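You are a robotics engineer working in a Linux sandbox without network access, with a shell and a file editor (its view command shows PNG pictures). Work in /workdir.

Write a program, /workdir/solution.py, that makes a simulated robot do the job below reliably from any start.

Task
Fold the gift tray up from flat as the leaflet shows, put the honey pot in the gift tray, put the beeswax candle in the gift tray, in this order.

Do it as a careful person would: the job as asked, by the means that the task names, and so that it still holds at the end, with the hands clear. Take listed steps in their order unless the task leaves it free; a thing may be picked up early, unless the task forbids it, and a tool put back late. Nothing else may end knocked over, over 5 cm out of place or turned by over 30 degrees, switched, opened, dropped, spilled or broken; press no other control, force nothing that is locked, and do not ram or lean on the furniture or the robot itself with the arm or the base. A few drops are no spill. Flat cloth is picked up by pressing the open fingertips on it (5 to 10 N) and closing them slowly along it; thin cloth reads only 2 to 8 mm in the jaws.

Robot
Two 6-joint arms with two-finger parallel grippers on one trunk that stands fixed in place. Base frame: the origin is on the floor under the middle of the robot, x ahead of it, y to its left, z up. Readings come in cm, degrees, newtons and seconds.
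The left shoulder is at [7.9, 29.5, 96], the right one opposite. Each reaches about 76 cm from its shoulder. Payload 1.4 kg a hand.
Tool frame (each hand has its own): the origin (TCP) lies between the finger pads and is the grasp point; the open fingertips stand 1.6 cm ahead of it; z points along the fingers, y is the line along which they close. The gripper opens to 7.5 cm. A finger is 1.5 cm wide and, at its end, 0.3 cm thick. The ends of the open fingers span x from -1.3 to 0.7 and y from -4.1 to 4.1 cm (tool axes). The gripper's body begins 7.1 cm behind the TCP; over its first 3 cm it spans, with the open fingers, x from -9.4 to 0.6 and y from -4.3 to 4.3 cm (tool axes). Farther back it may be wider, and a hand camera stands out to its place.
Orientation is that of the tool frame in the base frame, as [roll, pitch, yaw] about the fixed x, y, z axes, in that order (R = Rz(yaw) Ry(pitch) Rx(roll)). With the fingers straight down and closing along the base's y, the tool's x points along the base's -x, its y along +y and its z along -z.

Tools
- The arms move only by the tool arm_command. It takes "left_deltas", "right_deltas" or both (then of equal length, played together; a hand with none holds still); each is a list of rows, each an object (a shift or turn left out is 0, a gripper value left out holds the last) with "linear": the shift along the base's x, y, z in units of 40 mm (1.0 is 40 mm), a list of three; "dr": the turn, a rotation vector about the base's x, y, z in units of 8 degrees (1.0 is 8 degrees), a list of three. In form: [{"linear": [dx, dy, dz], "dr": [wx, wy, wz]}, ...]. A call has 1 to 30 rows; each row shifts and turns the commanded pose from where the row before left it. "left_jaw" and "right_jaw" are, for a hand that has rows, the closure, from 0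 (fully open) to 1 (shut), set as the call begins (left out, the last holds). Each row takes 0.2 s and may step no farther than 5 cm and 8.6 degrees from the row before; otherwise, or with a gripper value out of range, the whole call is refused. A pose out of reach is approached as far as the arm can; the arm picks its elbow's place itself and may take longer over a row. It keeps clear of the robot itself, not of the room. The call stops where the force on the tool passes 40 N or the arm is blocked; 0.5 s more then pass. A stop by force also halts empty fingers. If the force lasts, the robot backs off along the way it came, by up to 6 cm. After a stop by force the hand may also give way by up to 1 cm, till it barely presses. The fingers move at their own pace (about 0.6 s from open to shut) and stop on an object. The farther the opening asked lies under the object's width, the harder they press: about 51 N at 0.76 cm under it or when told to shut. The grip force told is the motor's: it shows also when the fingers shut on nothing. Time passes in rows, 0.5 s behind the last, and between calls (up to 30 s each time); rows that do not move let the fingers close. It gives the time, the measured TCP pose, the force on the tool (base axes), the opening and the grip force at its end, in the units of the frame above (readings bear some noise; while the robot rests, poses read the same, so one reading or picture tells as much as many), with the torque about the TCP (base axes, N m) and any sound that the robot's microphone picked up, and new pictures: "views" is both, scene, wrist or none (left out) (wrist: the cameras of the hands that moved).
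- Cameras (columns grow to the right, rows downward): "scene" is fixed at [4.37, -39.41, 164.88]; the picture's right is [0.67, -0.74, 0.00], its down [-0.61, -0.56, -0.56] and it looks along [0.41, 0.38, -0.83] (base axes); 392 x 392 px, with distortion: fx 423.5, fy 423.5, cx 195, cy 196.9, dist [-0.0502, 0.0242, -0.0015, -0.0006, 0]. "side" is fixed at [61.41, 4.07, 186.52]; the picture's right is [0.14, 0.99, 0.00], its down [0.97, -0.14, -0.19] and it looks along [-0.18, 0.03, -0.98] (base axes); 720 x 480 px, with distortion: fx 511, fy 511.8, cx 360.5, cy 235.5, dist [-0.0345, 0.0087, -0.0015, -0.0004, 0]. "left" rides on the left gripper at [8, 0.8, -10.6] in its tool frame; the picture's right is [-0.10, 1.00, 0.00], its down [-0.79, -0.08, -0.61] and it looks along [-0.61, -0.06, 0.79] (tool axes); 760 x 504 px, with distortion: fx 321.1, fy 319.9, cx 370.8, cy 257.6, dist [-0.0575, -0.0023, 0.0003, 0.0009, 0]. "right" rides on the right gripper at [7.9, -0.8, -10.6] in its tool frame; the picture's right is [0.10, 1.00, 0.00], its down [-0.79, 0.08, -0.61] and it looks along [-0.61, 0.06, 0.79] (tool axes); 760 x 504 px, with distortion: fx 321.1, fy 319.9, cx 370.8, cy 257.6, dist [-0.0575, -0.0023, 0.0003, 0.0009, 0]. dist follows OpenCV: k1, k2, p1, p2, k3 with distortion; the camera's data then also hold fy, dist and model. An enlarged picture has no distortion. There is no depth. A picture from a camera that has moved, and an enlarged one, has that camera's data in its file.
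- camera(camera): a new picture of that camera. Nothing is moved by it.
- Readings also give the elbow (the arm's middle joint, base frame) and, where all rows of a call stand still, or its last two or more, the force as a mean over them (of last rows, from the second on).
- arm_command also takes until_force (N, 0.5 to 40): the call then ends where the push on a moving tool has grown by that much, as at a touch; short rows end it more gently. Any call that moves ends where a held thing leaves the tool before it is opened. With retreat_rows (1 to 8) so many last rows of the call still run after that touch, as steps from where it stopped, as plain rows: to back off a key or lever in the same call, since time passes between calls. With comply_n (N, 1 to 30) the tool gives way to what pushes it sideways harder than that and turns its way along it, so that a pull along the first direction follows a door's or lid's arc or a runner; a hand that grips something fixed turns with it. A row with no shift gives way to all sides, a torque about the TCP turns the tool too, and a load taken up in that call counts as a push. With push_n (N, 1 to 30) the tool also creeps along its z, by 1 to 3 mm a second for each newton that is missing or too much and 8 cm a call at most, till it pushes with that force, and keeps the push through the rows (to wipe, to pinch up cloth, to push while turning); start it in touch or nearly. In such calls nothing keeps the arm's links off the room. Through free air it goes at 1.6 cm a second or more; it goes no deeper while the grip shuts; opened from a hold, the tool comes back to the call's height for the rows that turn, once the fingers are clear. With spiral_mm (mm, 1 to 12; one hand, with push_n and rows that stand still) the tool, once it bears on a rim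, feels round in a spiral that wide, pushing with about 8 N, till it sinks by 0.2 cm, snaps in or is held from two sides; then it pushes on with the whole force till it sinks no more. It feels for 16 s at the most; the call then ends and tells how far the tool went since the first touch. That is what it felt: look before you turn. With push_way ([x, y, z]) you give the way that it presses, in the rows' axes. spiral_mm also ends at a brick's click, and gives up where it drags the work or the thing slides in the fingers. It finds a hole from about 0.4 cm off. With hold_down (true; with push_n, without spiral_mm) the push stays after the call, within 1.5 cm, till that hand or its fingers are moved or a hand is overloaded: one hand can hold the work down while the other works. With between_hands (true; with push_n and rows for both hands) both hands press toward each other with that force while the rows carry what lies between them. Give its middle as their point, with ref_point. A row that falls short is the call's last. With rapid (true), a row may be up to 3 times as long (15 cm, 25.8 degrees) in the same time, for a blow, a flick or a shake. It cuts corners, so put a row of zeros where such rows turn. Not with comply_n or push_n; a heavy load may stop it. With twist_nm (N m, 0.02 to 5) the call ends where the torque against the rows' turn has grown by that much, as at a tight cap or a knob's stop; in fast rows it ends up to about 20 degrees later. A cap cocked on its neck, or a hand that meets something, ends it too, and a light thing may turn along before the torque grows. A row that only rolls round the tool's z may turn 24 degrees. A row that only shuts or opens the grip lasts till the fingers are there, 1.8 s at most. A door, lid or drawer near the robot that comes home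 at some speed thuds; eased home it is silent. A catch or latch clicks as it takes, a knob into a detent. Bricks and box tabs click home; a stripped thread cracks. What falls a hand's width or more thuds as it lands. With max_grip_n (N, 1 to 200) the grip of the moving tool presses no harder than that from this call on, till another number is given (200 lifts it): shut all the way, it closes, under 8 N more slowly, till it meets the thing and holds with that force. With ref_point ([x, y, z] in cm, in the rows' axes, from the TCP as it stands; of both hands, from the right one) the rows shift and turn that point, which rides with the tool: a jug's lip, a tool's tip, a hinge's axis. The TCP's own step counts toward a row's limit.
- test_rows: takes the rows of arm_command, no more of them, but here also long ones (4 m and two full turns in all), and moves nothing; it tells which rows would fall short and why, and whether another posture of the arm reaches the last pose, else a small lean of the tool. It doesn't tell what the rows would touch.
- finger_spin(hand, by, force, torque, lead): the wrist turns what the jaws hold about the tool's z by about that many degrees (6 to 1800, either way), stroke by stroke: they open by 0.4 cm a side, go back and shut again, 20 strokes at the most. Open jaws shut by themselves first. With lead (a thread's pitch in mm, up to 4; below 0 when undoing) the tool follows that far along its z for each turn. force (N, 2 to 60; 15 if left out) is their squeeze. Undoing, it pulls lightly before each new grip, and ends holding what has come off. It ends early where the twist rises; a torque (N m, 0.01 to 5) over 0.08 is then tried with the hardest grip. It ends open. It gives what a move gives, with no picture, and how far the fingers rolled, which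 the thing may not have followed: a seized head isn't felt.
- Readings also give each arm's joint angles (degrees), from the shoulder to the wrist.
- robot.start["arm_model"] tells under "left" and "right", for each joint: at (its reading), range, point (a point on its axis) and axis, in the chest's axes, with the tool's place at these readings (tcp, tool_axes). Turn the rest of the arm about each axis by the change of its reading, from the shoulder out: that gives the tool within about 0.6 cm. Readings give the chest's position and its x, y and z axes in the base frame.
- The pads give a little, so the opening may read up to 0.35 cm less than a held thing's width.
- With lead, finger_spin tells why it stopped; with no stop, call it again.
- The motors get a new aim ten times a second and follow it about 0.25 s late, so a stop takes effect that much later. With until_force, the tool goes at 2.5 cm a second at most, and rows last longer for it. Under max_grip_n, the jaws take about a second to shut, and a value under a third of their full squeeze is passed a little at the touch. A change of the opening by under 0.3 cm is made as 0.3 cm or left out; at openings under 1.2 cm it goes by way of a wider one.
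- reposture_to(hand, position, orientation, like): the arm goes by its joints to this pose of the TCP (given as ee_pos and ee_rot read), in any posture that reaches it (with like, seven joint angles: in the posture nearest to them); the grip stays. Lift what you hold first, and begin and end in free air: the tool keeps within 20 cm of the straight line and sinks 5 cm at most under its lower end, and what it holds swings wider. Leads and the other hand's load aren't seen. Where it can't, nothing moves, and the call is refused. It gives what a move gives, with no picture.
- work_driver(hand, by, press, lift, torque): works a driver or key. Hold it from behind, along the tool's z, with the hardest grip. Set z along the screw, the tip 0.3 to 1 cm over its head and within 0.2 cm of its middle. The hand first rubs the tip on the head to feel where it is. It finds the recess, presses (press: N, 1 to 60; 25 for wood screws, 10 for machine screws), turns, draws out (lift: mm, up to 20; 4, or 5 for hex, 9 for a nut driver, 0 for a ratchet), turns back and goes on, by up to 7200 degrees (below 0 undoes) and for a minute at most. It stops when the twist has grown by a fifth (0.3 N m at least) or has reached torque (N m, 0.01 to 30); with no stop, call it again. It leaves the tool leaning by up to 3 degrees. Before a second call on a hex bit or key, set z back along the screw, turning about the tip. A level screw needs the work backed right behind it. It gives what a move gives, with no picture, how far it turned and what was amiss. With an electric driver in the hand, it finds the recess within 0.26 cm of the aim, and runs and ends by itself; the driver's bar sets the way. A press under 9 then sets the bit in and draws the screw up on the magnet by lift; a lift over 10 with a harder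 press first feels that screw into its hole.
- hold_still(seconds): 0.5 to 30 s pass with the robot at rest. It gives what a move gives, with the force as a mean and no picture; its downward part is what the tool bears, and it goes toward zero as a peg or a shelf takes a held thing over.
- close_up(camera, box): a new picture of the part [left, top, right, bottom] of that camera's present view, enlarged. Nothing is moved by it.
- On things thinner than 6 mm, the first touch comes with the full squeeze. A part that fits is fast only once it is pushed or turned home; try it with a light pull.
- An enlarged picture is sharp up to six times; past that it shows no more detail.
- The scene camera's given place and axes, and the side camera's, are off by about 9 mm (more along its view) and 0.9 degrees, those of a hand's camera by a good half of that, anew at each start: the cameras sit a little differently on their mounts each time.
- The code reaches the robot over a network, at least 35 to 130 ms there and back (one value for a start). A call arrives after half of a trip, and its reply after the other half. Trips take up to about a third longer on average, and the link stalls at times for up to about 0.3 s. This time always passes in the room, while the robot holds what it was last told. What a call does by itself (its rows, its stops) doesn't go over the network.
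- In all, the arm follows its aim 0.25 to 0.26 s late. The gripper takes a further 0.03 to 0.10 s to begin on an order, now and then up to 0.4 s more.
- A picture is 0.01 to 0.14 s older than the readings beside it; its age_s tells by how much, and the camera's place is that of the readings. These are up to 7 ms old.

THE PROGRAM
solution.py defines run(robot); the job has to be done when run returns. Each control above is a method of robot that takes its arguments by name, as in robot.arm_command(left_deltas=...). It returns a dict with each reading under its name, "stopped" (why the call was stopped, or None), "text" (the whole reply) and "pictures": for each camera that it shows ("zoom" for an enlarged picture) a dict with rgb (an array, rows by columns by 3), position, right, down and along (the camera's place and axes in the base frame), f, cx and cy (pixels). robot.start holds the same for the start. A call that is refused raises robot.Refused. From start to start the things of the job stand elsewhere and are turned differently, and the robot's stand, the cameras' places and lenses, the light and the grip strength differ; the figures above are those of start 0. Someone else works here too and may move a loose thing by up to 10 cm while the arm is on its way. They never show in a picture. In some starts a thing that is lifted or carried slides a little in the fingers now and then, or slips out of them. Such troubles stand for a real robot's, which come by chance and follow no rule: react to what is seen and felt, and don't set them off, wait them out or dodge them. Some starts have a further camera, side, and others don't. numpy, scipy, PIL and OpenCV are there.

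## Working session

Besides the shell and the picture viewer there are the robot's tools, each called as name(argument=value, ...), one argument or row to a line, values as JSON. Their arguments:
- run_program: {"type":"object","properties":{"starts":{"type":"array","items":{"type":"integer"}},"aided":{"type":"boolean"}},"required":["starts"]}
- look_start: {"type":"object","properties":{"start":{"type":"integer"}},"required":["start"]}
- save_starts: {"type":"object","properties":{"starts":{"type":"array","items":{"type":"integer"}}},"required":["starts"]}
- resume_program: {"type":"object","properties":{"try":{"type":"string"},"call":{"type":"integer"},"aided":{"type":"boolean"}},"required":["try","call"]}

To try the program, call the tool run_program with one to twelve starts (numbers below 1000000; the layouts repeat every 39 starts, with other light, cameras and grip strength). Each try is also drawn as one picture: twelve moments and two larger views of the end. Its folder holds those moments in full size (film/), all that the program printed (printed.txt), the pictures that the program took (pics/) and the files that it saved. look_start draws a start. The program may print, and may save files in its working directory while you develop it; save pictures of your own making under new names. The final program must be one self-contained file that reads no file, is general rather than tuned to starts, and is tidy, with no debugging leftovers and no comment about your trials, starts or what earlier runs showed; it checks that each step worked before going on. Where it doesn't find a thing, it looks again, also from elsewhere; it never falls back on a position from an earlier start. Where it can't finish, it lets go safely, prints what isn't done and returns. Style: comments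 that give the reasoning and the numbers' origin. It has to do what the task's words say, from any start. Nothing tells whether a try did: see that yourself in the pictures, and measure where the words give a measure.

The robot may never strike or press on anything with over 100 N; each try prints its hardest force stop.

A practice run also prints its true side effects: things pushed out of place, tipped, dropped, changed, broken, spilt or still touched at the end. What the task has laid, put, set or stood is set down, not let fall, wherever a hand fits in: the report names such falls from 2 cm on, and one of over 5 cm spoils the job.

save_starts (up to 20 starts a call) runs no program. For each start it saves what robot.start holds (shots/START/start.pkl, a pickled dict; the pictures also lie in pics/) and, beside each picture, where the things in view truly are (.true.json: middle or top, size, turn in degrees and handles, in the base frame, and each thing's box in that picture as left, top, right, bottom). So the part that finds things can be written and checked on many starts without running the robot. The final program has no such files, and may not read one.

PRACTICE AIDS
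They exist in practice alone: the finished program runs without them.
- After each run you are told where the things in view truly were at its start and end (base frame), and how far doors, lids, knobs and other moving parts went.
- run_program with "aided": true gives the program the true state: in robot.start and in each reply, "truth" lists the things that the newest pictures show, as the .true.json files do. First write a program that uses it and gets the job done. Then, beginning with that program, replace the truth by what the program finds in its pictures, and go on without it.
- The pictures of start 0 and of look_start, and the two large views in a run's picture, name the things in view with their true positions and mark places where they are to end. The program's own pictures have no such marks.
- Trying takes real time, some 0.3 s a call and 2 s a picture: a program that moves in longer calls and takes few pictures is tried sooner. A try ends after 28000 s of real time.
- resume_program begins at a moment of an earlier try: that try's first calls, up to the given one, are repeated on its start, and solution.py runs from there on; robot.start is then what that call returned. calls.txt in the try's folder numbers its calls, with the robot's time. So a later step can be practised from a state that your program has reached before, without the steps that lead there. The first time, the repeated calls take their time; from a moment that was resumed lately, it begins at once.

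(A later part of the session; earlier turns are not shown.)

```bash
cd /workdir && wc -l src/*.py && grep -n "def match_edges" -A75 src/d_see.py
```

```text
    67 src/a_base.py
   176 src/b_model.py
   165 src/c_arm.py
   369 src/d_see.py
   302 src/e_move.py
   662 src/f_job.py
   184 src/g_fill.py
  1925 total
70:def match_edges(view, tray, reach):
71-    """Looks across each visible model edge, up to reach pixels, for where the yellow ends.
72-
73-    Returns which points were looked at, which were found, where, the direction looked along, and on which face.
74-    """
75-    eye = view.position
76-    middles, outward, facing = edge_points(tray)
77-    to_eye = (eye - middles) / length(eye - middles)[:, None]
78-    cut_shows = (outward * to_eye).sum(1) > 0.3
79-    sides = np.sign((facing * to_eye).sum(1))
80-    pixels = view.project(middles)
81-    along = view.project(middles + 0.05 * np.cross(facing, outward)) - pixels
82-    normal = along[:, ::-1] * [1, -1] / (length(along)[:, None] + 1e-9)
83-    wide, thick = ((normal * (view.project(middles + 0.05 * way) - pixels)).sum(1) / 0.05 for way in (outward, facing))
84-    # A face seen nearly edge-on (under 2.5 px per cm) shows too little yellow, but its brown cut
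85-    # face ends the yellow of the card behind it. So does that of any edge with card behind.
86-    thin = abs(wide) < 2.5
87-    near, far = (backed(tray, eye, middles + 0.6 * way * sides[:, None] * facing, EDGE_PANEL) for way in SIGNS)
88-    sides = np.where(thin & ~near, -sides, sides)
89-    normal *= np.where(thin, -sides * np.sign(thick), np.sign(wide))[:, None]
90-    points = edge_points(tray, sides)[0]
91-    pixels = view.project(points)
92-    usable = np.where(thin, cut_shows & (near | far) & (abs(thick) > 5),
93-                      cut_shows | (EDGE_PANEL == 0) | ~backed(tray, eye, points + 0.3 * outward, EDGE_PANEL))
94-    usable &= ~covered(tray, eye, points - 0.15 * outward, EDGE_PANEL)
95-    usable &= view.sample(view.hidden, pixels[None], 1.0)[0] < 0.5
96-    steps = np.arange(-reach - 3, reach + 4)
97-    line = pixels[:, None] + steps[None, :, None] * normal[:, None]
98-    profile = view.sample(view.yellow, line)
99-    inner = (profile[:, :-6] + profile[:, 1:-5] + profile[:, 2:-4]) / 3
100-    drop = inner - (profile[:, 4:-2] + profile[:, 5:-1]) / 2
101-    drop[(inner < 0.45) | (view.sample(view.hidden, line, 1.0)[:, 3:-3] > 0.5)] = 0
102-    weight = np.minimum(drop, 0.35) * np.exp(-0.5 * (steps[3:-3] / reach) ** 2) + 0.1 * drop
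103-    peak = (drop >= np.roll(drop, 1, 1)) & (drop >= np.roll(drop, -1, 1))
104-    peak[:, [0, -1]] = False
105-    best = np.argmax(weight * peak, 1)
106-    rows = np.arange(len(best))
107-    found = usable & peak[rows, best] & (drop[rows, best] > 0.17)
108-    before, here, after = (drop[rows, np.clip(best + k, 0, 2 * reach)] for k in (-1, 0, 1))
109-    fine = np.clip(0.5 * (before - after) / np.minimum(before - 2 * here + after, -1e-6), -0.5, 0.5)
110-    return usable, found, pixels + (best - reach + fine)[:, None] * normal, normal, sides
111-
112-
113-def search(views, tray, span, step, yaw_span, yaw_step):
114-    """The tray shifted and turned on a grid to where its outline best parts yellow from the rest."""
115-    probes = []
116-    for view in views:
117-        points, outward, _ = (part[EDGE_PANEL > 0][::3] for part in edge_points(tray))
118-        outside = points + max(0.6, step / 2) * outward
119-        outside = outside[~backed(tray, view.position, outside)]
120-        inside = points - max(0.6, step / 2) * outward
121-        probes.append((np.r_[inside, outside] - tray.middle, np.r_[np.ones(len(inside)), -np.ones(len(outside))]))
122-    steps = step * np.arange(-round(span / step), round(span / step) + 1)
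123-    shifts = np.array([[x, y, 0] for x in steps for y in steps])
124-    yaws = yaw_step * np.arange(-round(yaw_span / yaw_step), round(yaw_span / yaw_step) + 1)
125-    score = np.array([sum(view.sample(view.vote, view.project((tray.middle + shifts)[:, None]
126-                                                               + points @ turn(yaw * UP).T)) @ signs
127-                          for view, (points, signs) in zip(views, probes)) for yaw in yaws])
128-    # Among equal scores the nearest place wins.
129-    score = score - 0.3 * length(shifts) / step - 0.3 * abs(yaws)[:, None] / yaw_step
130-    yaw, shift = np.unravel_index(score.argmax(), score.shape)
131-    return tray.copy().move(yaws[yaw] * UP, tray.middle, shifts[shift])
132-
133-
134-def edge_contrast(view, tray, wall, u, v):
135-    """By what part the yellow fades across 10 cm of a lying wall's edge, for a camera just above it."""
136-    edge = np.array([tray.face(wall, np.clip(u, -5, 5) + d, v)[0] + CARD * UP for d in np.arange(-5, 5.1, 0.5)])
137-    offsets = np.multiply.outer([0.1, 0.2, 0.3], UP)[:, None]
138-    # The shadow under the edge has the card's hue, but not its strength.
139-    strength = view.rgb[..., 1].astype(np.float32) - view.rgb[..., 2]
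140-    over, under = (view.sample(strength, view.project(edge + way * offsets)).mean() for way in SIGNS)
141-    return (over - under) / (over + 30)
142-
143-
144-def find_fingertips(views, guesses):
145-    """The two open fingertips: the top of what stays dark in all of one hand's pictures, near each guess."""
```

```bash
cd /workdir && cat src/a_base.py src/b_model.py
```

```text
"""Folds the gift tray up from flat, then stands the honey pot and the beeswax candle in it.

The leaflet's order is: long walls up, ears in, end flaps up and rolled over the ears till their tabs click.
The robot has no tool to get under the flat card, so it seesaws the blank on the table's edge for the
first wall, and tips it up by that wall for the second. Card springs back, so each crease is overbent and held.

Only the hands' cameras are used. A jointed model of the tray is fitted to its cut edges in their pictures,
which also calibrates the arms. After each step both hands look at the tray again, and the next step is
chosen from the angles that are seen, so a step that has not worked is simply done again.
"""

import collections
import contextlib
import copy
import itertools

import cv2
import numpy as np
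from scipy import ndimage
from scipy.spatial.transform import Rotation

# Lengths are in cm, angles in degrees, forces in N. TABLE is the top's nominal height: the
# calibration shifts each arm's frame until the flat blank lies at it.
TABLE = 74.0
FORWARD, LEFT, UP = np.eye(3)
SIGNS = (1, -1)


class Failed(Exception):
    """A step could not be done; the text says why."""


class Slipped(Failed):
    """The robot ended a move because what it held has left the fingers."""


def sin(a):
    return np.sin(np.radians(a))


def cos(a):
    return np.cos(np.radians(a))


def angle_of(x, y):
    return np.degrees(np.arctan2(y, x))


def unit(azimuth):
    return np.array([cos(azimuth), sin(azimuth), 0.0])


def turn(vector):
    """Rotation matrix of a rotation vector in degrees."""
    return cv2.Rodrigues(np.radians(np.asarray(vector, float)))[0]


def turn_vector(matrix):
    return Rotation.from_matrix(matrix).as_rotvec(degrees=True)


def wrap(angle, period=360.0):
    return (angle + period / 2) % period - period / 2


def length(vector):
    return np.linalg.norm(vector, axis=-1)


# ---------------------------------------------------------------- the tray's shape

# The blank as measured flat, in cm from the floor's middle: u runs along it, v across it.
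CARD = 0.3
WALL_HINGE, WALL_EDGE = 5.65, 11.0
EAR_HINGE = 8.49
OUTER_HINGE, TOP_HINGE, INNER_HINGE, INNER_EDGE = 8.83, 14.14, 14.81, 20.0
END_HEIGHT = TOP_HINGE - OUTER_HINGE + CARD


def make_panels():
    """name -> (parent, hinge point, hinge axis, outline, cut edges as runs of corners)."""
    floor = [(8.8, 5.65), (-8.8, 5.65), (-8.8, -5.65), (8.8, -5.65)]
    panels = {"floor": (None, None, None, floor, [])}
    for s in SIGNS:
        wall = [(8.58, s * WALL_HINGE), (8.58, s * WALL_EDGE), (-8.58, s * WALL_EDGE), (-8.58, s * WALL_HINGE)]
        panels["wall", s] = ("floor", (0, s * WALL_HINGE), (s, 0), wall, [wall[1:3]])
        for e in SIGNS:
            ear = [(e * u, s * v) for u, v in ((8.58, 10.78), (11.3, 10.6), (13.8, 9.25), (13.8, 6.35),
                                               (13.45, 6.0), (8.58, 6.0))]
            panels["ear", e, s] = (("wall", s), (e * EAR_HINGE, 0), (0, -e), ear, [ear])
    for e in SIGNS:
        parent = "floor"
        for name, u0, u1, v0, v1 in (("outer", OUTER_HINGE, TOP_HINGE, 5.8, 5.8),
                                     ("top", TOP_HINGE, INNER_HINGE, 5.4, 5.4),
                                     ("inner", INNER_HINGE, INNER_EDGE, 5.35, 5.13)):
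            box = [(e * u0, v0), (e * u1, v1), (e * u1, -v1), (e * u0, -v0)]
            cuts = [] if name == "top" else [box[:2], box[2:]]
            if name == "inner":
                cuts += [[(e * u, v0), (e * u, v1)] for u, v0, v1 in (
                    (u1, -1.8, 1.8), (u1, 4.2, 5.1), (u1, -4.2, -5.1), (20.33, 2.2, 3.8), (20.33, -2.2, -3.8))]
            panels[name, e] = (parent, (e * u0, 0), (0, -e), box, cuts)
            parent = (name, e)
    return panels


PANELS = make_panels()
HINGES = [name for name in PANELS if name != "floor"]
RIMS = {name: np.concatenate([np.linspace([*a, 0], [*b, 0], int(length(np.subtract(a, b))) + 1, endpoint=False)
                              for a, b in zip(outline, outline[1:] + outline[:1])])
        for name, (_, _, _, outline, _) in PANELS.items()}


def make_edge_points(spacing=0.45):
    """Points along every cut edge and floor slot: panel number, place, direction out of the card."""
    number, place, outward = [], [], []

    def add(k, a, b, inside):
        a, b = np.array(a), np.array(b)
        normal = np.array([b[1] - a[1], a[0] - b[0]]) / length(b - a)
        normal *= np.sign(normal @ (a - inside))
        count = int(length(b - a) / spacing)
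        for t in (np.arange(count) + 0.5) / max(count, 1):
            number.append(k)
            place.append([*(a + t * (b - a)), 0.0])
            outward.append([*normal, 0.0])

    for k, (_, _, _, outline, cuts) in enumerate(PANELS.values()):
        for run in cuts:
            for a, b in zip(run, run[1:]):
                add(k, a, b, np.mean(outline, 0))
    for e in SIGNS:
        for s in SIGNS:
            add(0, (e * 8.0, s * 1.9), (e * 8.0, s * 4.1), np.zeros(2))
            add(0, (e * 8.0, s * 1.8), (e * 8.46, s * 1.8), np.zeros(2))
            add(0, (e * 8.0, s * 4.17), (e * 8.46, s * 4.17), np.array([0, s * 9.0]))
    return np.array(number), np.array(place), np.array(outward)


EDGE_PANEL, EDGE_PLACE, EDGE_OUT = make_edge_points()


class Tray:
    """The tray's state as one vector: middle (3), lean (2), direction of u (1), then each crease's angle."""

    def __init__(self, state):
        self.state = state

    @property
    def middle(self):
        return self.state[:3].copy()

    @property
    def yaw(self):
        return self.state[5]

    @property
    def axes(self):
        return turn([*self.state[3:5], 0]) @ turn(self.yaw * UP)

    def __getitem__(self, hinge):
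        return self.state[6 + HINGES.index(hinge)]

    def __setitem__(self, hinge, angle):
        self.state[6 + HINGES.index(hinge)] = angle

    def copy(self):
        return Tray(self.state.copy())

    def at(self, u, v, z=0.0):
        """A point of the base frame; z counts from the floor's underside."""
        return self.state[:3] + self.axes @ [u, v, z]

    def local(self, point):
        return (point - self.state[:3]) @ self.axes

    def move(self, vector=np.zeros(3), about=np.zeros(3), shift=np.zeros(3)):
        """Turns the whole tray about a point, then shifts it."""
        axes = turn(vector) @ self.axes
        self.state[:3] = about + turn(vector) @ (self.state[:3] - about) + shift
        lean = np.cross(UP, axes[:, 2]) / np.sinc(np.arccos(min(axes[2, 2], 1.0)) / np.pi)
        self.state[3:5] = np.degrees(lean[:2])
        self.state[5] = angle_of(*(turn(-np.degrees(lean)) @ axes)[:2, 0])
        return self

    def lay(self):
        self.state[2:5] = TABLE, 0.0, 0.0
        return self

    def folded(self, angles):
        """A copy with these creases at these angles."""
        tray = self.copy()
        for hinge, angle in angles.items():
            tray[hinge] = angle
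        return tray

    def frame(self, panel):
        return [part[1 + HINGES.index(panel)] for part in self.frames()]

    def place(self, panel, hold):
        """The hand's pose for a grip on a panel."""
        rotation, shift = self.frame(panel)
        return Pose(rotation @ hold.point + shift, rotation @ hold.axes)

    def face(self, panel, u, v):
        """A point of a panel's outer face (the blank's underside), and the direction out of that face."""
        rotation, shift = self.frame(panel)
        return rotation @ [u, v, -CARD / 2] + shift, -rotation[:, 2]

    def follow(self, before, poses):
        """Poses that were planned for the tray in an earlier place, carried along to this one."""
        spin = wrap(self.yaw - before.yaw) * UP
        return [pose.turned(spin, before.middle).moved(self.middle - before.middle) for pose in poses]

    def hold_of(self, panel, pose):
        """The grip that a hand in this pose has on a panel."""
        rotation, shift = self.frame(panel)
        axes = rotation.T @ pose.axes
        return on_panel(*((pose.point - shift) @ rotation)[:2], angle_of(*axes[:2, 2]), np.sign(axes[2, 1]))

    def frames(self):
        """Each panel's rotation and shift, from the flat blank's middle plane into the base frame."""
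        frames = {"floor": (self.axes, self.at(0, 0, CARD / 2))}
        for name, angle in zip(HINGES, self.state[6:]):
            parent, point, axis = PANELS[name][:3]
            point, fold = np.array([*point, 0.0]), turn(np.array([*axis, 0.0]) * angle)
            rotation, shift = frames[parent]
            frames[name] = (rotation @ fold, shift + rotation @ (point - fold @ point))
        return np.array([r for r, _ in frames.values()]), np.array([t for _, t in frames.values()])

    def outlines(self):
        """The corners of every panel in the base frame."""
        return [np.c_[panel[3], np.zeros(len(panel[3]))] @ rotation.T + shift
                for rotation, shift, panel in zip(*self.frames(), PANELS.values())]

    def rim(self, without=None):
        """Points along the panels' outlines."""
        return np.concatenate([RIMS[name] @ rotation.T + shift
                               for name, rotation, shift in zip(PANELS, *self.frames()) if name != without])

    def stages(self, middle, spin):
        """Five states on the way to a place and through a turn about the vertical."""
        shift = np.array([*middle[:2], TABLE]) - self.middle
        return [self.copy().move(part * spin * UP, self.middle, part * shift) for part in np.linspace(0, 1, 5)]
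```

```bash
cd /workdir && cat src/c_arm.py src/e_move.py
```

```text
# ---------------------------------------------------------------- the arms

# The tool's axes with the fingers straight down, and the fingertips' place in the tool frame.
DOWN = np.diag([-1.0, 1.0, -1.0])
TIP = np.array([0.0, 0.0, 1.7])
# Link lengths and ranges are those of the robot's arm_model, whose third joint never moves.
SHOULDER, WRIST = np.array([6.0, 30.0, 96.0]), np.array([4.4, 0.0, 16.63])
UPPER_ARM, FOREARM, FOREARM_BEND, HAND_LINK = 26.4, 25.224, 13.76, 7.4
RANGES = np.array([[-148, 173], [-88, 118], [FOREARM_BEND, 175], [-88, 88], [2, 178], [-118, 118]])
# Each joint is a spring (N m per degree) behind dry friction, which leaves it this many degrees short.
STIFFNESS = np.radians([80, 80, 80, 10, 10, 10])
LAG = np.array([0.3, 1.1, 0.85, 0.8, 0.75, 0.65])


class Pose:
    """The point between the fingertips, the tool's axes, and the force to press with there."""

    def __init__(self, point, axes, force=np.zeros(3)):
        self.point, self.axes, self.force = np.array(point, float), axes, np.array(force, float)

    def moved(self, shift):
        return Pose(self.point + shift, self.axes)

    def turned(self, vector, about):
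        rotation = turn(vector)
        return Pose(about + rotation @ (self.point - about), rotation @ self.axes)

    def back(self, distance):
        return self.moved(-distance * self.axes[:, 2])

    def pressing(self, force):
        return Pose(self.point, self.axes, force)

    def towards(self, other, part):
        return Pose(self.point + part * (other.point - self.point),
                    turn(part * turn_vector(other.axes @ self.axes.T)) @ self.axes,
                    self.force + part * (other.force - self.force))


def pointing(camera, tilt=0.0, way=0.0):
    """Tool axes with the camera at one azimuth and the fingers tilted from straight down toward another."""
    return turn(tilt * unit(way - 90)) @ turn((camera - 180) * UP) @ DOWN


def touching(point, axes, gap=0.0, normal=UP):
    """The pose in which the fingertips (1.5 by 0.3 cm each) touch a face at a point with their nearest corner."""
    return Pose(point + axes[:, :2] @ (np.clip(normal @ axes[:, :2] / 0.1, -1, 1) * [0.75, gap / 2 + 0.3]), axes)


def on_panel(u, v, heading, flip):
    """A grip on a panel, in the flat blank's axes: where the fingertips are and which way they point."""
    return Pose([u, v, 0], np.c_[flip * unit(heading + 90), flip * UP, unit(heading)])


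def forward(side, joints):
    """TCP and tool axes for six joint angles."""
    swing, pitch = turn(-side * joints[0] * UP), sum(joints[1:4]) - 180
    links = np.array([joints[1], joints[1] + joints[2] - FOREARM_BEND, pitch + 180])
    reach = np.array([UPPER_ARM, FOREARM, HAND_LINK])
    axes = swing @ turn(pitch * LEFT) @ turn(side * (joints[4] - 90) * FORWARD) @ turn(side * joints[5] * UP) @ DOWN
    wrist = SHOULDER * [1, side, 1] + swing @ [2 + reach @ sin(links), 0, reach @ cos(links)]
    return wrist + axes @ WRIST, axes


def inverse(side, tcp, axes):
    """Joint angles for tool poses (any number at once), and how many cm the arm is short of full stretch."""
    wrist = tcp - axes @ WRIST - SHOULDER * [1, side, 1]
    swing = angle_of(wrist[..., 0], wrist[..., 1])
    rows = np.moveaxis(axes @ DOWN, (-2, -1), (0, 1))
    outward, across = cos(swing) * rows[0] + sin(swing) * rows[1], cos(swing) * rows[1] - sin(swing) * rows[0]
    pitch = angle_of(rows[2, 2], outward[2])
    r = length(wrist[..., :2]) - 2 + HAND_LINK * sin(pitch)
    z = wrist[..., 2] + HAND_LINK * cos(pitch)
    span = np.hypot(r, z)
    cosine = (span ** 2 - UPPER_ARM ** 2 - FOREARM ** 2) / (2 * UPPER_ARM * FOREARM)
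    elbow = np.degrees(np.arccos(np.clip(cosine, -1, 1)))
    lift = angle_of(z, r) - angle_of(UPPER_ARM + FOREARM * cos(elbow), FOREARM * sin(elbow))
    elbow = elbow + FOREARM_BEND
    joints = np.stack([-side * swing, lift, elbow, pitch + 180 - lift - elbow,
                       90 - side * np.degrees(np.arcsin(np.clip(across[2], -1, 1))),
                       side * angle_of(across[1], across[0])], -1)
    return joints, UPPER_ARM + FOREARM - span


class Arm:
    """One arm: its calibration, what it was last told, and the commands that bring it to a pose."""

    def __init__(self, name, side, reply):
        self.name, self.side = name, side
        # Camera shift (3) and turn (3) on the hand, joint offsets (6), shift of the whole arm (3).
        self.error = np.zeros(15)
        self.read(reply)
        self.adopt(self.measured)
        picture = reply["pictures"][name]
        tcp, axes = forward(side, self.measured)
        camera_axes = np.array([picture["right"], picture["down"], picture["along"]])
        self.mount = (picture["position"] - tcp) @ axes, camera_axes @ axes

    def read(self, reply):
        axes = Rotation.from_euler("xyz", reply[self.name + "_ee_rot"], degrees=True).as_matrix()
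        self.measured = inverse(self.side, np.array(reply[self.name + "_ee_pos"], float), axes)[0]
        self.gap = reply[self.name + "_finger_gap"]

    def adopt(self, joints):
        """Takes these joint angles as what the robot now holds as its command."""
        self.planned, self.sent = joints.copy(), forward(self.side, joints)
        self.way, self.force = np.zeros(6), np.zeros(3)

    def true_pose(self, joints, error=None):
        error = self.error if error is None else error
        tcp, axes = forward(self.side, joints + error[6:12])
        return Pose(tcp + error[12:] + axes @ TIP, axes)

    @property
    def pose(self):
        return self.true_pose(self.measured)

    @property
    def aim(self):
        return self.true_pose(self.planned).pressing(self.force)

    def solve(self, points, axes):
        """The joint readings for fingertip poses, and how many degrees they keep from their limits."""
        joints, slack = inverse(self.side, points - axes @ TIP - self.error[12:], axes)
        joints = joints - self.error[6:12]
        # Near full stretch the elbow's angle says little, so each cm of reach left counts as 5 degrees.
        return joints, np.minimum(np.minimum(joints - RANGES[:, 0], RANGES[:, 1] - joints).min(-1), 5 * slack)

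    def joints_in(self, view):
        """The joint readings at which a picture of this hand's camera was taken."""
        axes = view.axes.T @ self.mount[1]
        return inverse(self.side, view.position - axes @ self.mount[0], axes)[0]

    def place_camera(self, view, hand, error):
        view.position = hand.point + hand.axes @ (self.mount[0] + error[:3] - TIP)
        view.axes = self.mount[1] @ (hand.axes @ turn(error[3:6])).T

    def levers(self, joints):
        """How far the fingertips go for each joint's turn, in m per radian."""
        here = self.true_pose(joints).point
        return np.array([self.true_pose(joints + step).point - here for step in 0.01 * np.eye(6)]) / np.radians(1)

    def digs_in(self, pose, way):
        """By how many N a finger on the table presses harder for each N that holds it back along a way."""
        levers = self.levers(self.solve(pose.point, pose.axes)[0])
        give = levers.T @ (levers / STIFFNESS[:, None])
        return give[2] @ way / give[2, 2]

    def command(self, pose):
        """The TCP pose to ask for: ahead by each joint's lag, and by the spring travel that gives the force."""
        joints, spare = self.solve(pose.point, pose.axes)
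        if spare < 0:
            raise Failed(f"the {self.name} hand cannot reach")
        self.way = np.clip(self.way + (joints - self.planned) / 0.1, -1, 1)
        self.planned, self.force = joints, pose.force
        springs = self.levers(joints) @ pose.force / STIFFNESS if pose.force.any() else 0
        return forward(self.side, joints + LAG * self.way + springs)


def row(start, end, part=1.0):
    """One row of arm_command: that part of the way between two TCP poses, in its units of 4 cm and 8 degrees."""
    return {"linear": (part * (end[0] - start[0]) / 4).tolist(),
            "dr": (part * turn_vector(end[1] @ start[1].T) / 8).tolist()}


# ---------------------------------------------------------------- moving

# The gripper's widest opening.
OPEN = 7.5
# Balls round the hand (x, y, z from the TCP, radius): body, finger rail, wrist, camera and its stalk.
HAND = np.array([[-4.4, 0, -11.6, 4.8], [-4.4, 3.2, -9.2, 2.6], [-4.4, -3.2, -9.2, 2.6], [-4.4, 0, -17.5, 4.3],
                 [-7.6, 0, -8.9, 2.0], [8.4, 0, -11.8, 2.0], [3.5, 0, -13.0, 1.5]])
# Balls round one shut finger: its flared root, then down to its tip.
FINGER = np.array([[-8.7, 0.9, -6.6, 1.7], [-3.0, 0.7, -5.4, 2.3], [-1.5, 0.5, -2.4, 1.7], [-0.2, 0.3, 0.5, 1.0]])
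# The robot's guard keeps the hand off its own beam, which acts like a box up to this x and z.
BEAM = np.array([16.0, 86.0])
# Hands pass over the table at this height, above the pot and the upright end flaps (11.5 cm).
CRUISE = TABLE + 14


def balls(poses, gap):
    """Centres (pose, ball, 3) and radii of the balls round the hand; the fingers' come last, in pairs."""
    local = np.r_[HAND, [ball * [1, s, 1, 1] for ball in FINGER + [0, gap / 2, 0, 0] for s in SIGNS]]
    points, axes = np.array([p.point for p in poses]), np.array([p.axes for p in poses])
    return points[:, None] + (local[:, :3] - TIP) @ axes.transpose(0, 2, 1), local[:, 3]


def finger_room(pose, gap, points):
    """The least distance of points from the fingers, whose outline is taken from the hands' pictures."""
    x, y, z = ((points - pose.point) @ pose.axes).T
    out = abs(y) - gap / 2
    # Each is a wedge that widens by 13 degrees along y and 38 along -x, and flares to 10.4 cm at its root.
    back = np.minimum((-0.75 - x) * cos(38) + z * sin(38), (-5.6 - x) * cos(70) + (z + 5.1) * sin(70))
    return np.max([x - 0.7, back, -10.4 - x, out - 0.3 + z * sin(13), -out, z, -z - 9], 0).min()


def apart(poses, gap, others, other_gap):
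    """The least distance between two hands that go through these poses together."""
    (a, radii), (b, other_radii) = balls(poses, gap), balls(others, other_gap)
    return (length(a[:, :, None] - b[:, None]) - radii[:, None] - other_radii).min()


class Mover:
    """The robot's calls, with the arms' friction, calibration and surroundings taken into account."""

    def __init__(self, robot):
        self.robot = robot
        self.arms = [Arm("left", 1, robot.start), Arm("right", -1, robot.start)]
        self.tracker = Tracker(self.arms)
        self.tray = self.tracker.tray
        self.edge = None
        # The things' feet in the base frame, and in the tray's axes for those that stand in it.
        self.things, self.placed = {}, {}
        self.heard = ""
        # After a step has gone wrong, its postures' scores are shaken by up to this factor, so that another is tried.
        self.variety, self.dice = 1.0, np.random.default_rng(0)

    def arm(self, side):
        return self.arms[0 if side > 0 else 1]

    def other(self, arm):
        return self.arm(-arm.side)

    def call(self, control, **arguments):
        try:
            reply = getattr(self.robot, control)(**arguments)
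        except self.robot.Refused as refusal:
            raise Failed(f"a move was refused ({refusal})")
        for arm in self.arms:
            if f"{arm.name}_ee_pos" in reply:
                arm.read(reply)
        self.heard += str(reply.get("heard", ""))
        return reply

    def wait(self, seconds):
        self.call("hold_still", seconds=seconds)

    def synchronise(self, arm):
        """Makes the robot's command for this hand a known one; the hand must be in free air."""
        tcp, axes = forward(arm.side, arm.measured)
        joints = arm.measured.copy()
        self.call("reposture_to", hand=arm.name, position=tcp.tolist(),
                  orientation=Rotation.from_matrix(axes).as_euler("xyz", degrees=True).tolist())
        arm.adopt(joints)

    def move(self, paths, pace=1.0, gaps=None, rest=0, **options):
        """Takes hands through equally long lists of poses in step, at pace cm a row, and sets their openings."""
        gaps = gaps or {}
        starts = {arm: arm.aim for arm in paths}
        steps = []
        for ends in zip(*paths.values()):
            legs = list(zip(starts.values(), ends))
            count = int(np.ceil(max(max(length(b.point - a.point) / pace, (length(b.force) - length(a.force)) / 0.9,
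                                        length(turn_vector(b.axes @ a.axes.T)) / min(7.5, 7 * pace), 0.1)
                                    for a, b in legs)))
            steps += [[a.towards(b, (k + 1) / count) for a, b in legs] for k in range(count)]
            starts = dict(zip(paths, ends))
        for k, arm in enumerate(paths):
            if steps and self.spare(arm, [step[k] for step in steps]) < 0:
                raise Failed(f"the {arm.name} hand cannot reach")
        rows = {arm: [] for arm in [*paths, *gaps]}
        for step in steps:
            commands = {arm: arm.command(pose) for arm, pose in zip(paths, step)}
            # A row may be 5 cm and 8.6 degrees long at most.
            count = int(max(max(length(end[0] - arm.sent[0]) / 4.8, length(turn_vector(end[1] @ arm.sent[1].T)) / 8.4)
                            for arm, end in commands.items())) + 1
            for arm in rows:
                rows[arm] += [row(arm.sent, commands[arm], 1 / count) if arm in paths else {}] * count
                arm.sent = commands.get(arm, arm.sent)
        total = max(len(next(iter(rows.values()))) + rest, 1)
        # A call takes 30 rows at most.
        size = int(np.ceil(total / np.ceil(total / 30)))
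        for first in range(0, total, size):
            batch = slice(first, min(first + size, total))
            arguments = {f"{arm.name}_deltas": (rows[arm] + [{}] * total)[batch] for arm in rows}
            arguments.update({f"{arm.name}_jaw": 1 - gap / OPEN for arm, gap in gaps.items()})
            reply = self.call("arm_command", **arguments, **options)
            # Fingers that only open are sometimes told as out of reach, when the hand merely sags by 3 degrees.
            trouble = reply["stopped"] or next((key for key in reply if "out of reach" in key and paths), None)
            if trouble:
                # A stop makes the measured poses the command, for both arms.
                for arm in self.arms if reply["stopped"] else paths:
                    arm.adopt(arm.measured)
                raise (Slipped if "left the tool" in trouble else Failed)(f"a move ended early ({trouble})")

    def go(self, arm, *poses, gap=None, **options):
        self.move({arm: list(poses)}, gaps=None if gap is None else {arm: gap}, **options)

    def grip(self, arm, gap, force=200):
        """Opens or shuts the fingers, and gives them the time for it; a force of 200 means no limit."""
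        self.move({}, gaps={arm: gap}, rest=4, max_grip_n=force)

    def press(self, touches, force):
        """Sets fingertips down and presses; at 11 cm/s the first touch alone would pass the 40 N stop."""
        self.move({arm: [touch.moved(0.8 * UP)] for arm, touch in touches.items()}, pace=1.5, rest=1)
        if any(length(arm.pose.point - arm.aim.point) > 1.5 for arm in touches):
            raise Failed("a finger came down on something")
        # What an arm has sagged aside is made up, and the force only grows once the finger is down.
        touches = {arm: touch.moved((arm.aim.point - arm.pose.point) * [1, 1, 0]) for arm, touch in touches.items()}
        self.move({arm: [touch, touch.pressing(-force * UP)] for arm, touch in touches.items()}, pace=0.2, rest=1)

    def nudge(self, arm, pose, **options):
        """A move with card loose between the fingers, which the robot may take for a held thing that gets lost."""
        other, aim = self.other(arm), self.other(arm).aim
        try:
            self.go(arm, pose, **options)
        except Slipped:
            self.go(other, aim)
            self.go(arm, pose, **options)

    def insist(self, arm, poses, limit=7.0, **options):
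        """Goes from pose to pose against the card, pressing with whatever it takes to keep up, up to a limit."""
        for pose in poses:
            # In its softest direction an arm gives 1 cm to 1.3 N.
            force = arm.force + 1.3 * (arm.aim.point - arm.pose.point)
            self.nudge(arm, pose.pressing(force * limit / max(length(force), limit)), rest=1, **options)

    def above(self, arm, pose, height):
        """The pose raised to a height, and eased toward a comfortable one as far as the joints need it."""
        raised = pose.moved(max(height - pose.point[2], 0) * UP)
        outward = (pose.point - SHOULDER * [1, arm.side, 1])[:2]
        away = angle_of(*outward)
        camera = away + 180 + np.clip(wrap(angle_of(*pose.axes[:2, 0]) - away - 180), -100, 100)
        easy = Pose(raised.point - max(length(outward) - 50, 0) * unit(away), pointing(camera, 20, away))
        eased = [raised.towards(easy, part) for part in np.linspace(0, 1, 9)]
        return max(eased, key=lambda candidate: min(self.spare(arm, [candidate]), 4))

    def route(self, arm, goal, height=CRUISE):
        """Poses that lead up to a height, across by the joints, and down to a goal."""
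        ends = [self.above(arm, pose, height) for pose in (arm.aim, goal)]
        first, last = (arm.solve(pose.point, pose.axes)[0] for pose in ends)
        across = []
        for part in np.linspace(0, 1, int(abs(last - first).max() / 20) + 2)[1:-1]:
            pose = arm.true_pose(first + part * (last - first))
            pose.point[2] = ends[0].point[2] * (1 - part) + ends[1].point[2] * part
            across.append(self.above(arm, pose, height))
        return [ends[0]] + across + [ends[1], goal]

    def routes(self, goals, height=CRUISE):
        routes = {arm: self.route(arm, goal, height) for arm, goal in goals.items()}
        count = max(map(len, routes.values()))
        return {arm: r[:-2] + r[-2:-1] * (count - len(r) + 1) + r[-1:] for arm, r in routes.items()}

    def travel(self, goals, height=CRUISE, gaps=None):
        """Brings free hands to their goals at the same time."""
        self.move(self.routes(goals, height), pace=3.5, gaps=gaps, rest=1)

    def spare(self, arm, poses):
        return arm.solve(np.array([p.point for p in poses]), np.array([p.axes for p in poses]))[1].min()

    def room(self, arm, poses, gap=0.0, tray=None, ignore=None):
        """The least clearance (cm) of a hand in these poses; 4 degrees to a joint's limit count as 1 cm."""
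        centres, radii = balls(poses, gap)
        body, body_radii = centres[:, :len(HAND)], radii[:len(HAND)]
        rooms = [self.spare(arm, poses) / 4, (centres[..., 2] - radii)[:, :len(HAND) + 2].min() - TABLE + 1,
                 (length(np.maximum(body[..., ::2] - BEAM, 0)) - body_radii).min() + 1]
        for name, foot in self.things.items():
            if name != ignore:
                beyond = np.stack([length((centres - foot)[..., :2]) - 2.6, (centres - foot)[..., 2] - 6.5], -1)
                rooms.append((length(np.maximum(beyond, 0)) - radii).min())
        if self.edge is not None:
            # The leaflet's stand is at the back of the table; the hands keep to the front 40 cm.
            rooms.append(self.edge + 42 - (centres[..., 0] + radii).max())
        if tray:
            rim = tray.rim(ignore)
            rooms.append((length(body[:, :, None] - rim[::3]) - body_radii[:, None]).min() + 1)
            rooms.append(0.5 + 2 * min(finger_room(pose, gap, rim) for pose in poses))
        return min(rooms)

    def berth(self, *trays):
        """How far the tray in these states stays from the pot and the candle."""
        rim = np.concatenate([tray.rim() for tray in trays])
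        return min(length((rim - foot)[:, :2]).min() - 2.6 for foot in self.things.values())

    def ease(self, arm, poses, *arguments, **options):
        """A posture's score: its room, up to 3 cm, less a little for a twisted wrist."""
        twist = abs(arm.solve(poses[0].point, poses[0].axes)[0][5])
        return min(self.room(arm, poses, *arguments, **options), 3) * (1 - twist / 800)

    def objection(self, paths, margin=0.0):
        """What the robot's own guards have against taking hands through these poses in step, if anything.

        Over the table the poses are tried nearer to the robot by a margin, which leaves room to correct them.
        """
        rows = {}
        for arm, poses in paths.items():
            poses = [Pose(p.point - margin * FORWARD, p.axes, p.force) if margin and p.point[0] > self.edge else p
                     for p in poses]
            if self.spare(arm, poses) < 0.5:
                return f"{arm.name} hand cannot reach"
            ends = [arm.sent, *map(copy.copy(arm).command, poses)]
            rows[f"{arm.name}_deltas"] = [row(a, b) for a, b in zip(ends, ends[1:])]
        text = self.call("test_rows", **rows)["text"]
        return text if "short" in text else ""

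    def choose(self, options, what):
        """The best of (score, {arm: poses}, ...) that the robot allows, together with the way there."""
        # One that is allowed only without a margin counts for less than half.
        options = sorted(((worth * score * self.dice.uniform(1, self.variety), margin, *rest)
                          for score, *rest in options if score > 0 for worth, margin in ((1, 0.6), (0.4, 0))),
                         key=lambda option: -option[0])
        barred, asked = set(), 0
        for _, margin, paths, *more in options:
            marks = {arm: (margin, np.array([[p.point, *p.axes] for p in poses]).tobytes())
                     for arm, poses in paths.items()}
            if asked < 120 and barred.isdisjoint(marks.values()):
                asked += 1
                routes = self.routes({arm: poses[0] for arm, poses in paths.items()})
                objection = self.objection({arm: routes[arm][:-1] + poses for arm, poses in paths.items()}, margin)
                if not objection:
                    return paths, *more
                # Unless the hands are in each other's way, a posture that fails will fail with any partner.
                if "other arm" not in objection:
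                    barred.update(marks[arm] for arm in paths if f"{arm.name} hand" in objection)
        raise Failed(f"no posture was found to {what}")

    def picture(self, arm):
        view = View(self.robot.camera(camera=arm.name)["pictures"][arm.name])
        joints = arm.joints_in(view)
        arm.place_camera(view, arm.true_pose(joints), arm.error)
        return view, joints

    def notice(self, views, reach=13):
        """Looks for the things round where they last stood. Returns the names of those seen."""
        seen = []
        for name, foot in self.things.items():
            # From lower than 37 degrees a picture says little about the distance.
            steep = [view for view in views if (view.position - foot)[2] > 0.6 * length(view.position - foot)]
            if name in self.placed:
                self.things[name] = self.tray.at(*self.placed[name])
            elif steep:
                alone = sum(length(other - foot) < 2 * reach for other in self.things.values()) == 1
                low, high = np.clip([foot[:2] - reach, foot[:2] + reach], [self.edge, -99], [self.edge + 42, 99])
                found = find_thing(name, steep, self.tray, low, high, alone)
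                if found is None and (found := find_in_tray(name, steep, self.tray, foot)) is not None:
                    self.placed[name] = self.tray.local(found)
                if found is not None:
                    self.things[name] = found
                    seen.append(name)
        return seen

    def look(self, *arms, span=1.5, loaded=False, guesses=()):
        """Fits the tray in new pictures of these hands, searching wider if it is not where it was expected.

        Guesses are states that it may now be in; the first one is what was intended.
        """
        tracker, pictures = self.tracker, [(arm, *self.picture(arm)) for arm in arms]
        for reach, yaw_reach in (span, 4 * span), (12, 30):
            before, results = (tracker.state, tracker.spread), []
            for number, guess in enumerate(guesses or [self.tray]):
                tracker.store(*before)
                self.tray.state[:] = guess.state
                scores = [tracker.fit(*picture, reach, yaw_reach, loaded) for picture in pictures]
                if any(scores):
                    scores = [score or tracker.fit(*picture, 0.5, 2, loaded)
                              for score, picture in zip(scores, pictures)]
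                    # Card in front of card shows few edges, so what was intended has a head start of 10 points.
                    results.append((sum(scores) + 10 * (number == 0), tracker.state, tracker.spread))
            if results:
                tracker.store(*max(results, key=lambda result: result[0])[1:])
                return [view for _, view, _ in pictures]
            tracker.store(*before)
            tipped = abs(self.tray.state[3:5]).max() > 2
            tracker.doubt(6, 20, 6.0 * tipped, {hinge: 8.0 for hinge in HINGES if self.tray[hinge] > 5})
        raise Failed("the tray was not seen")
```

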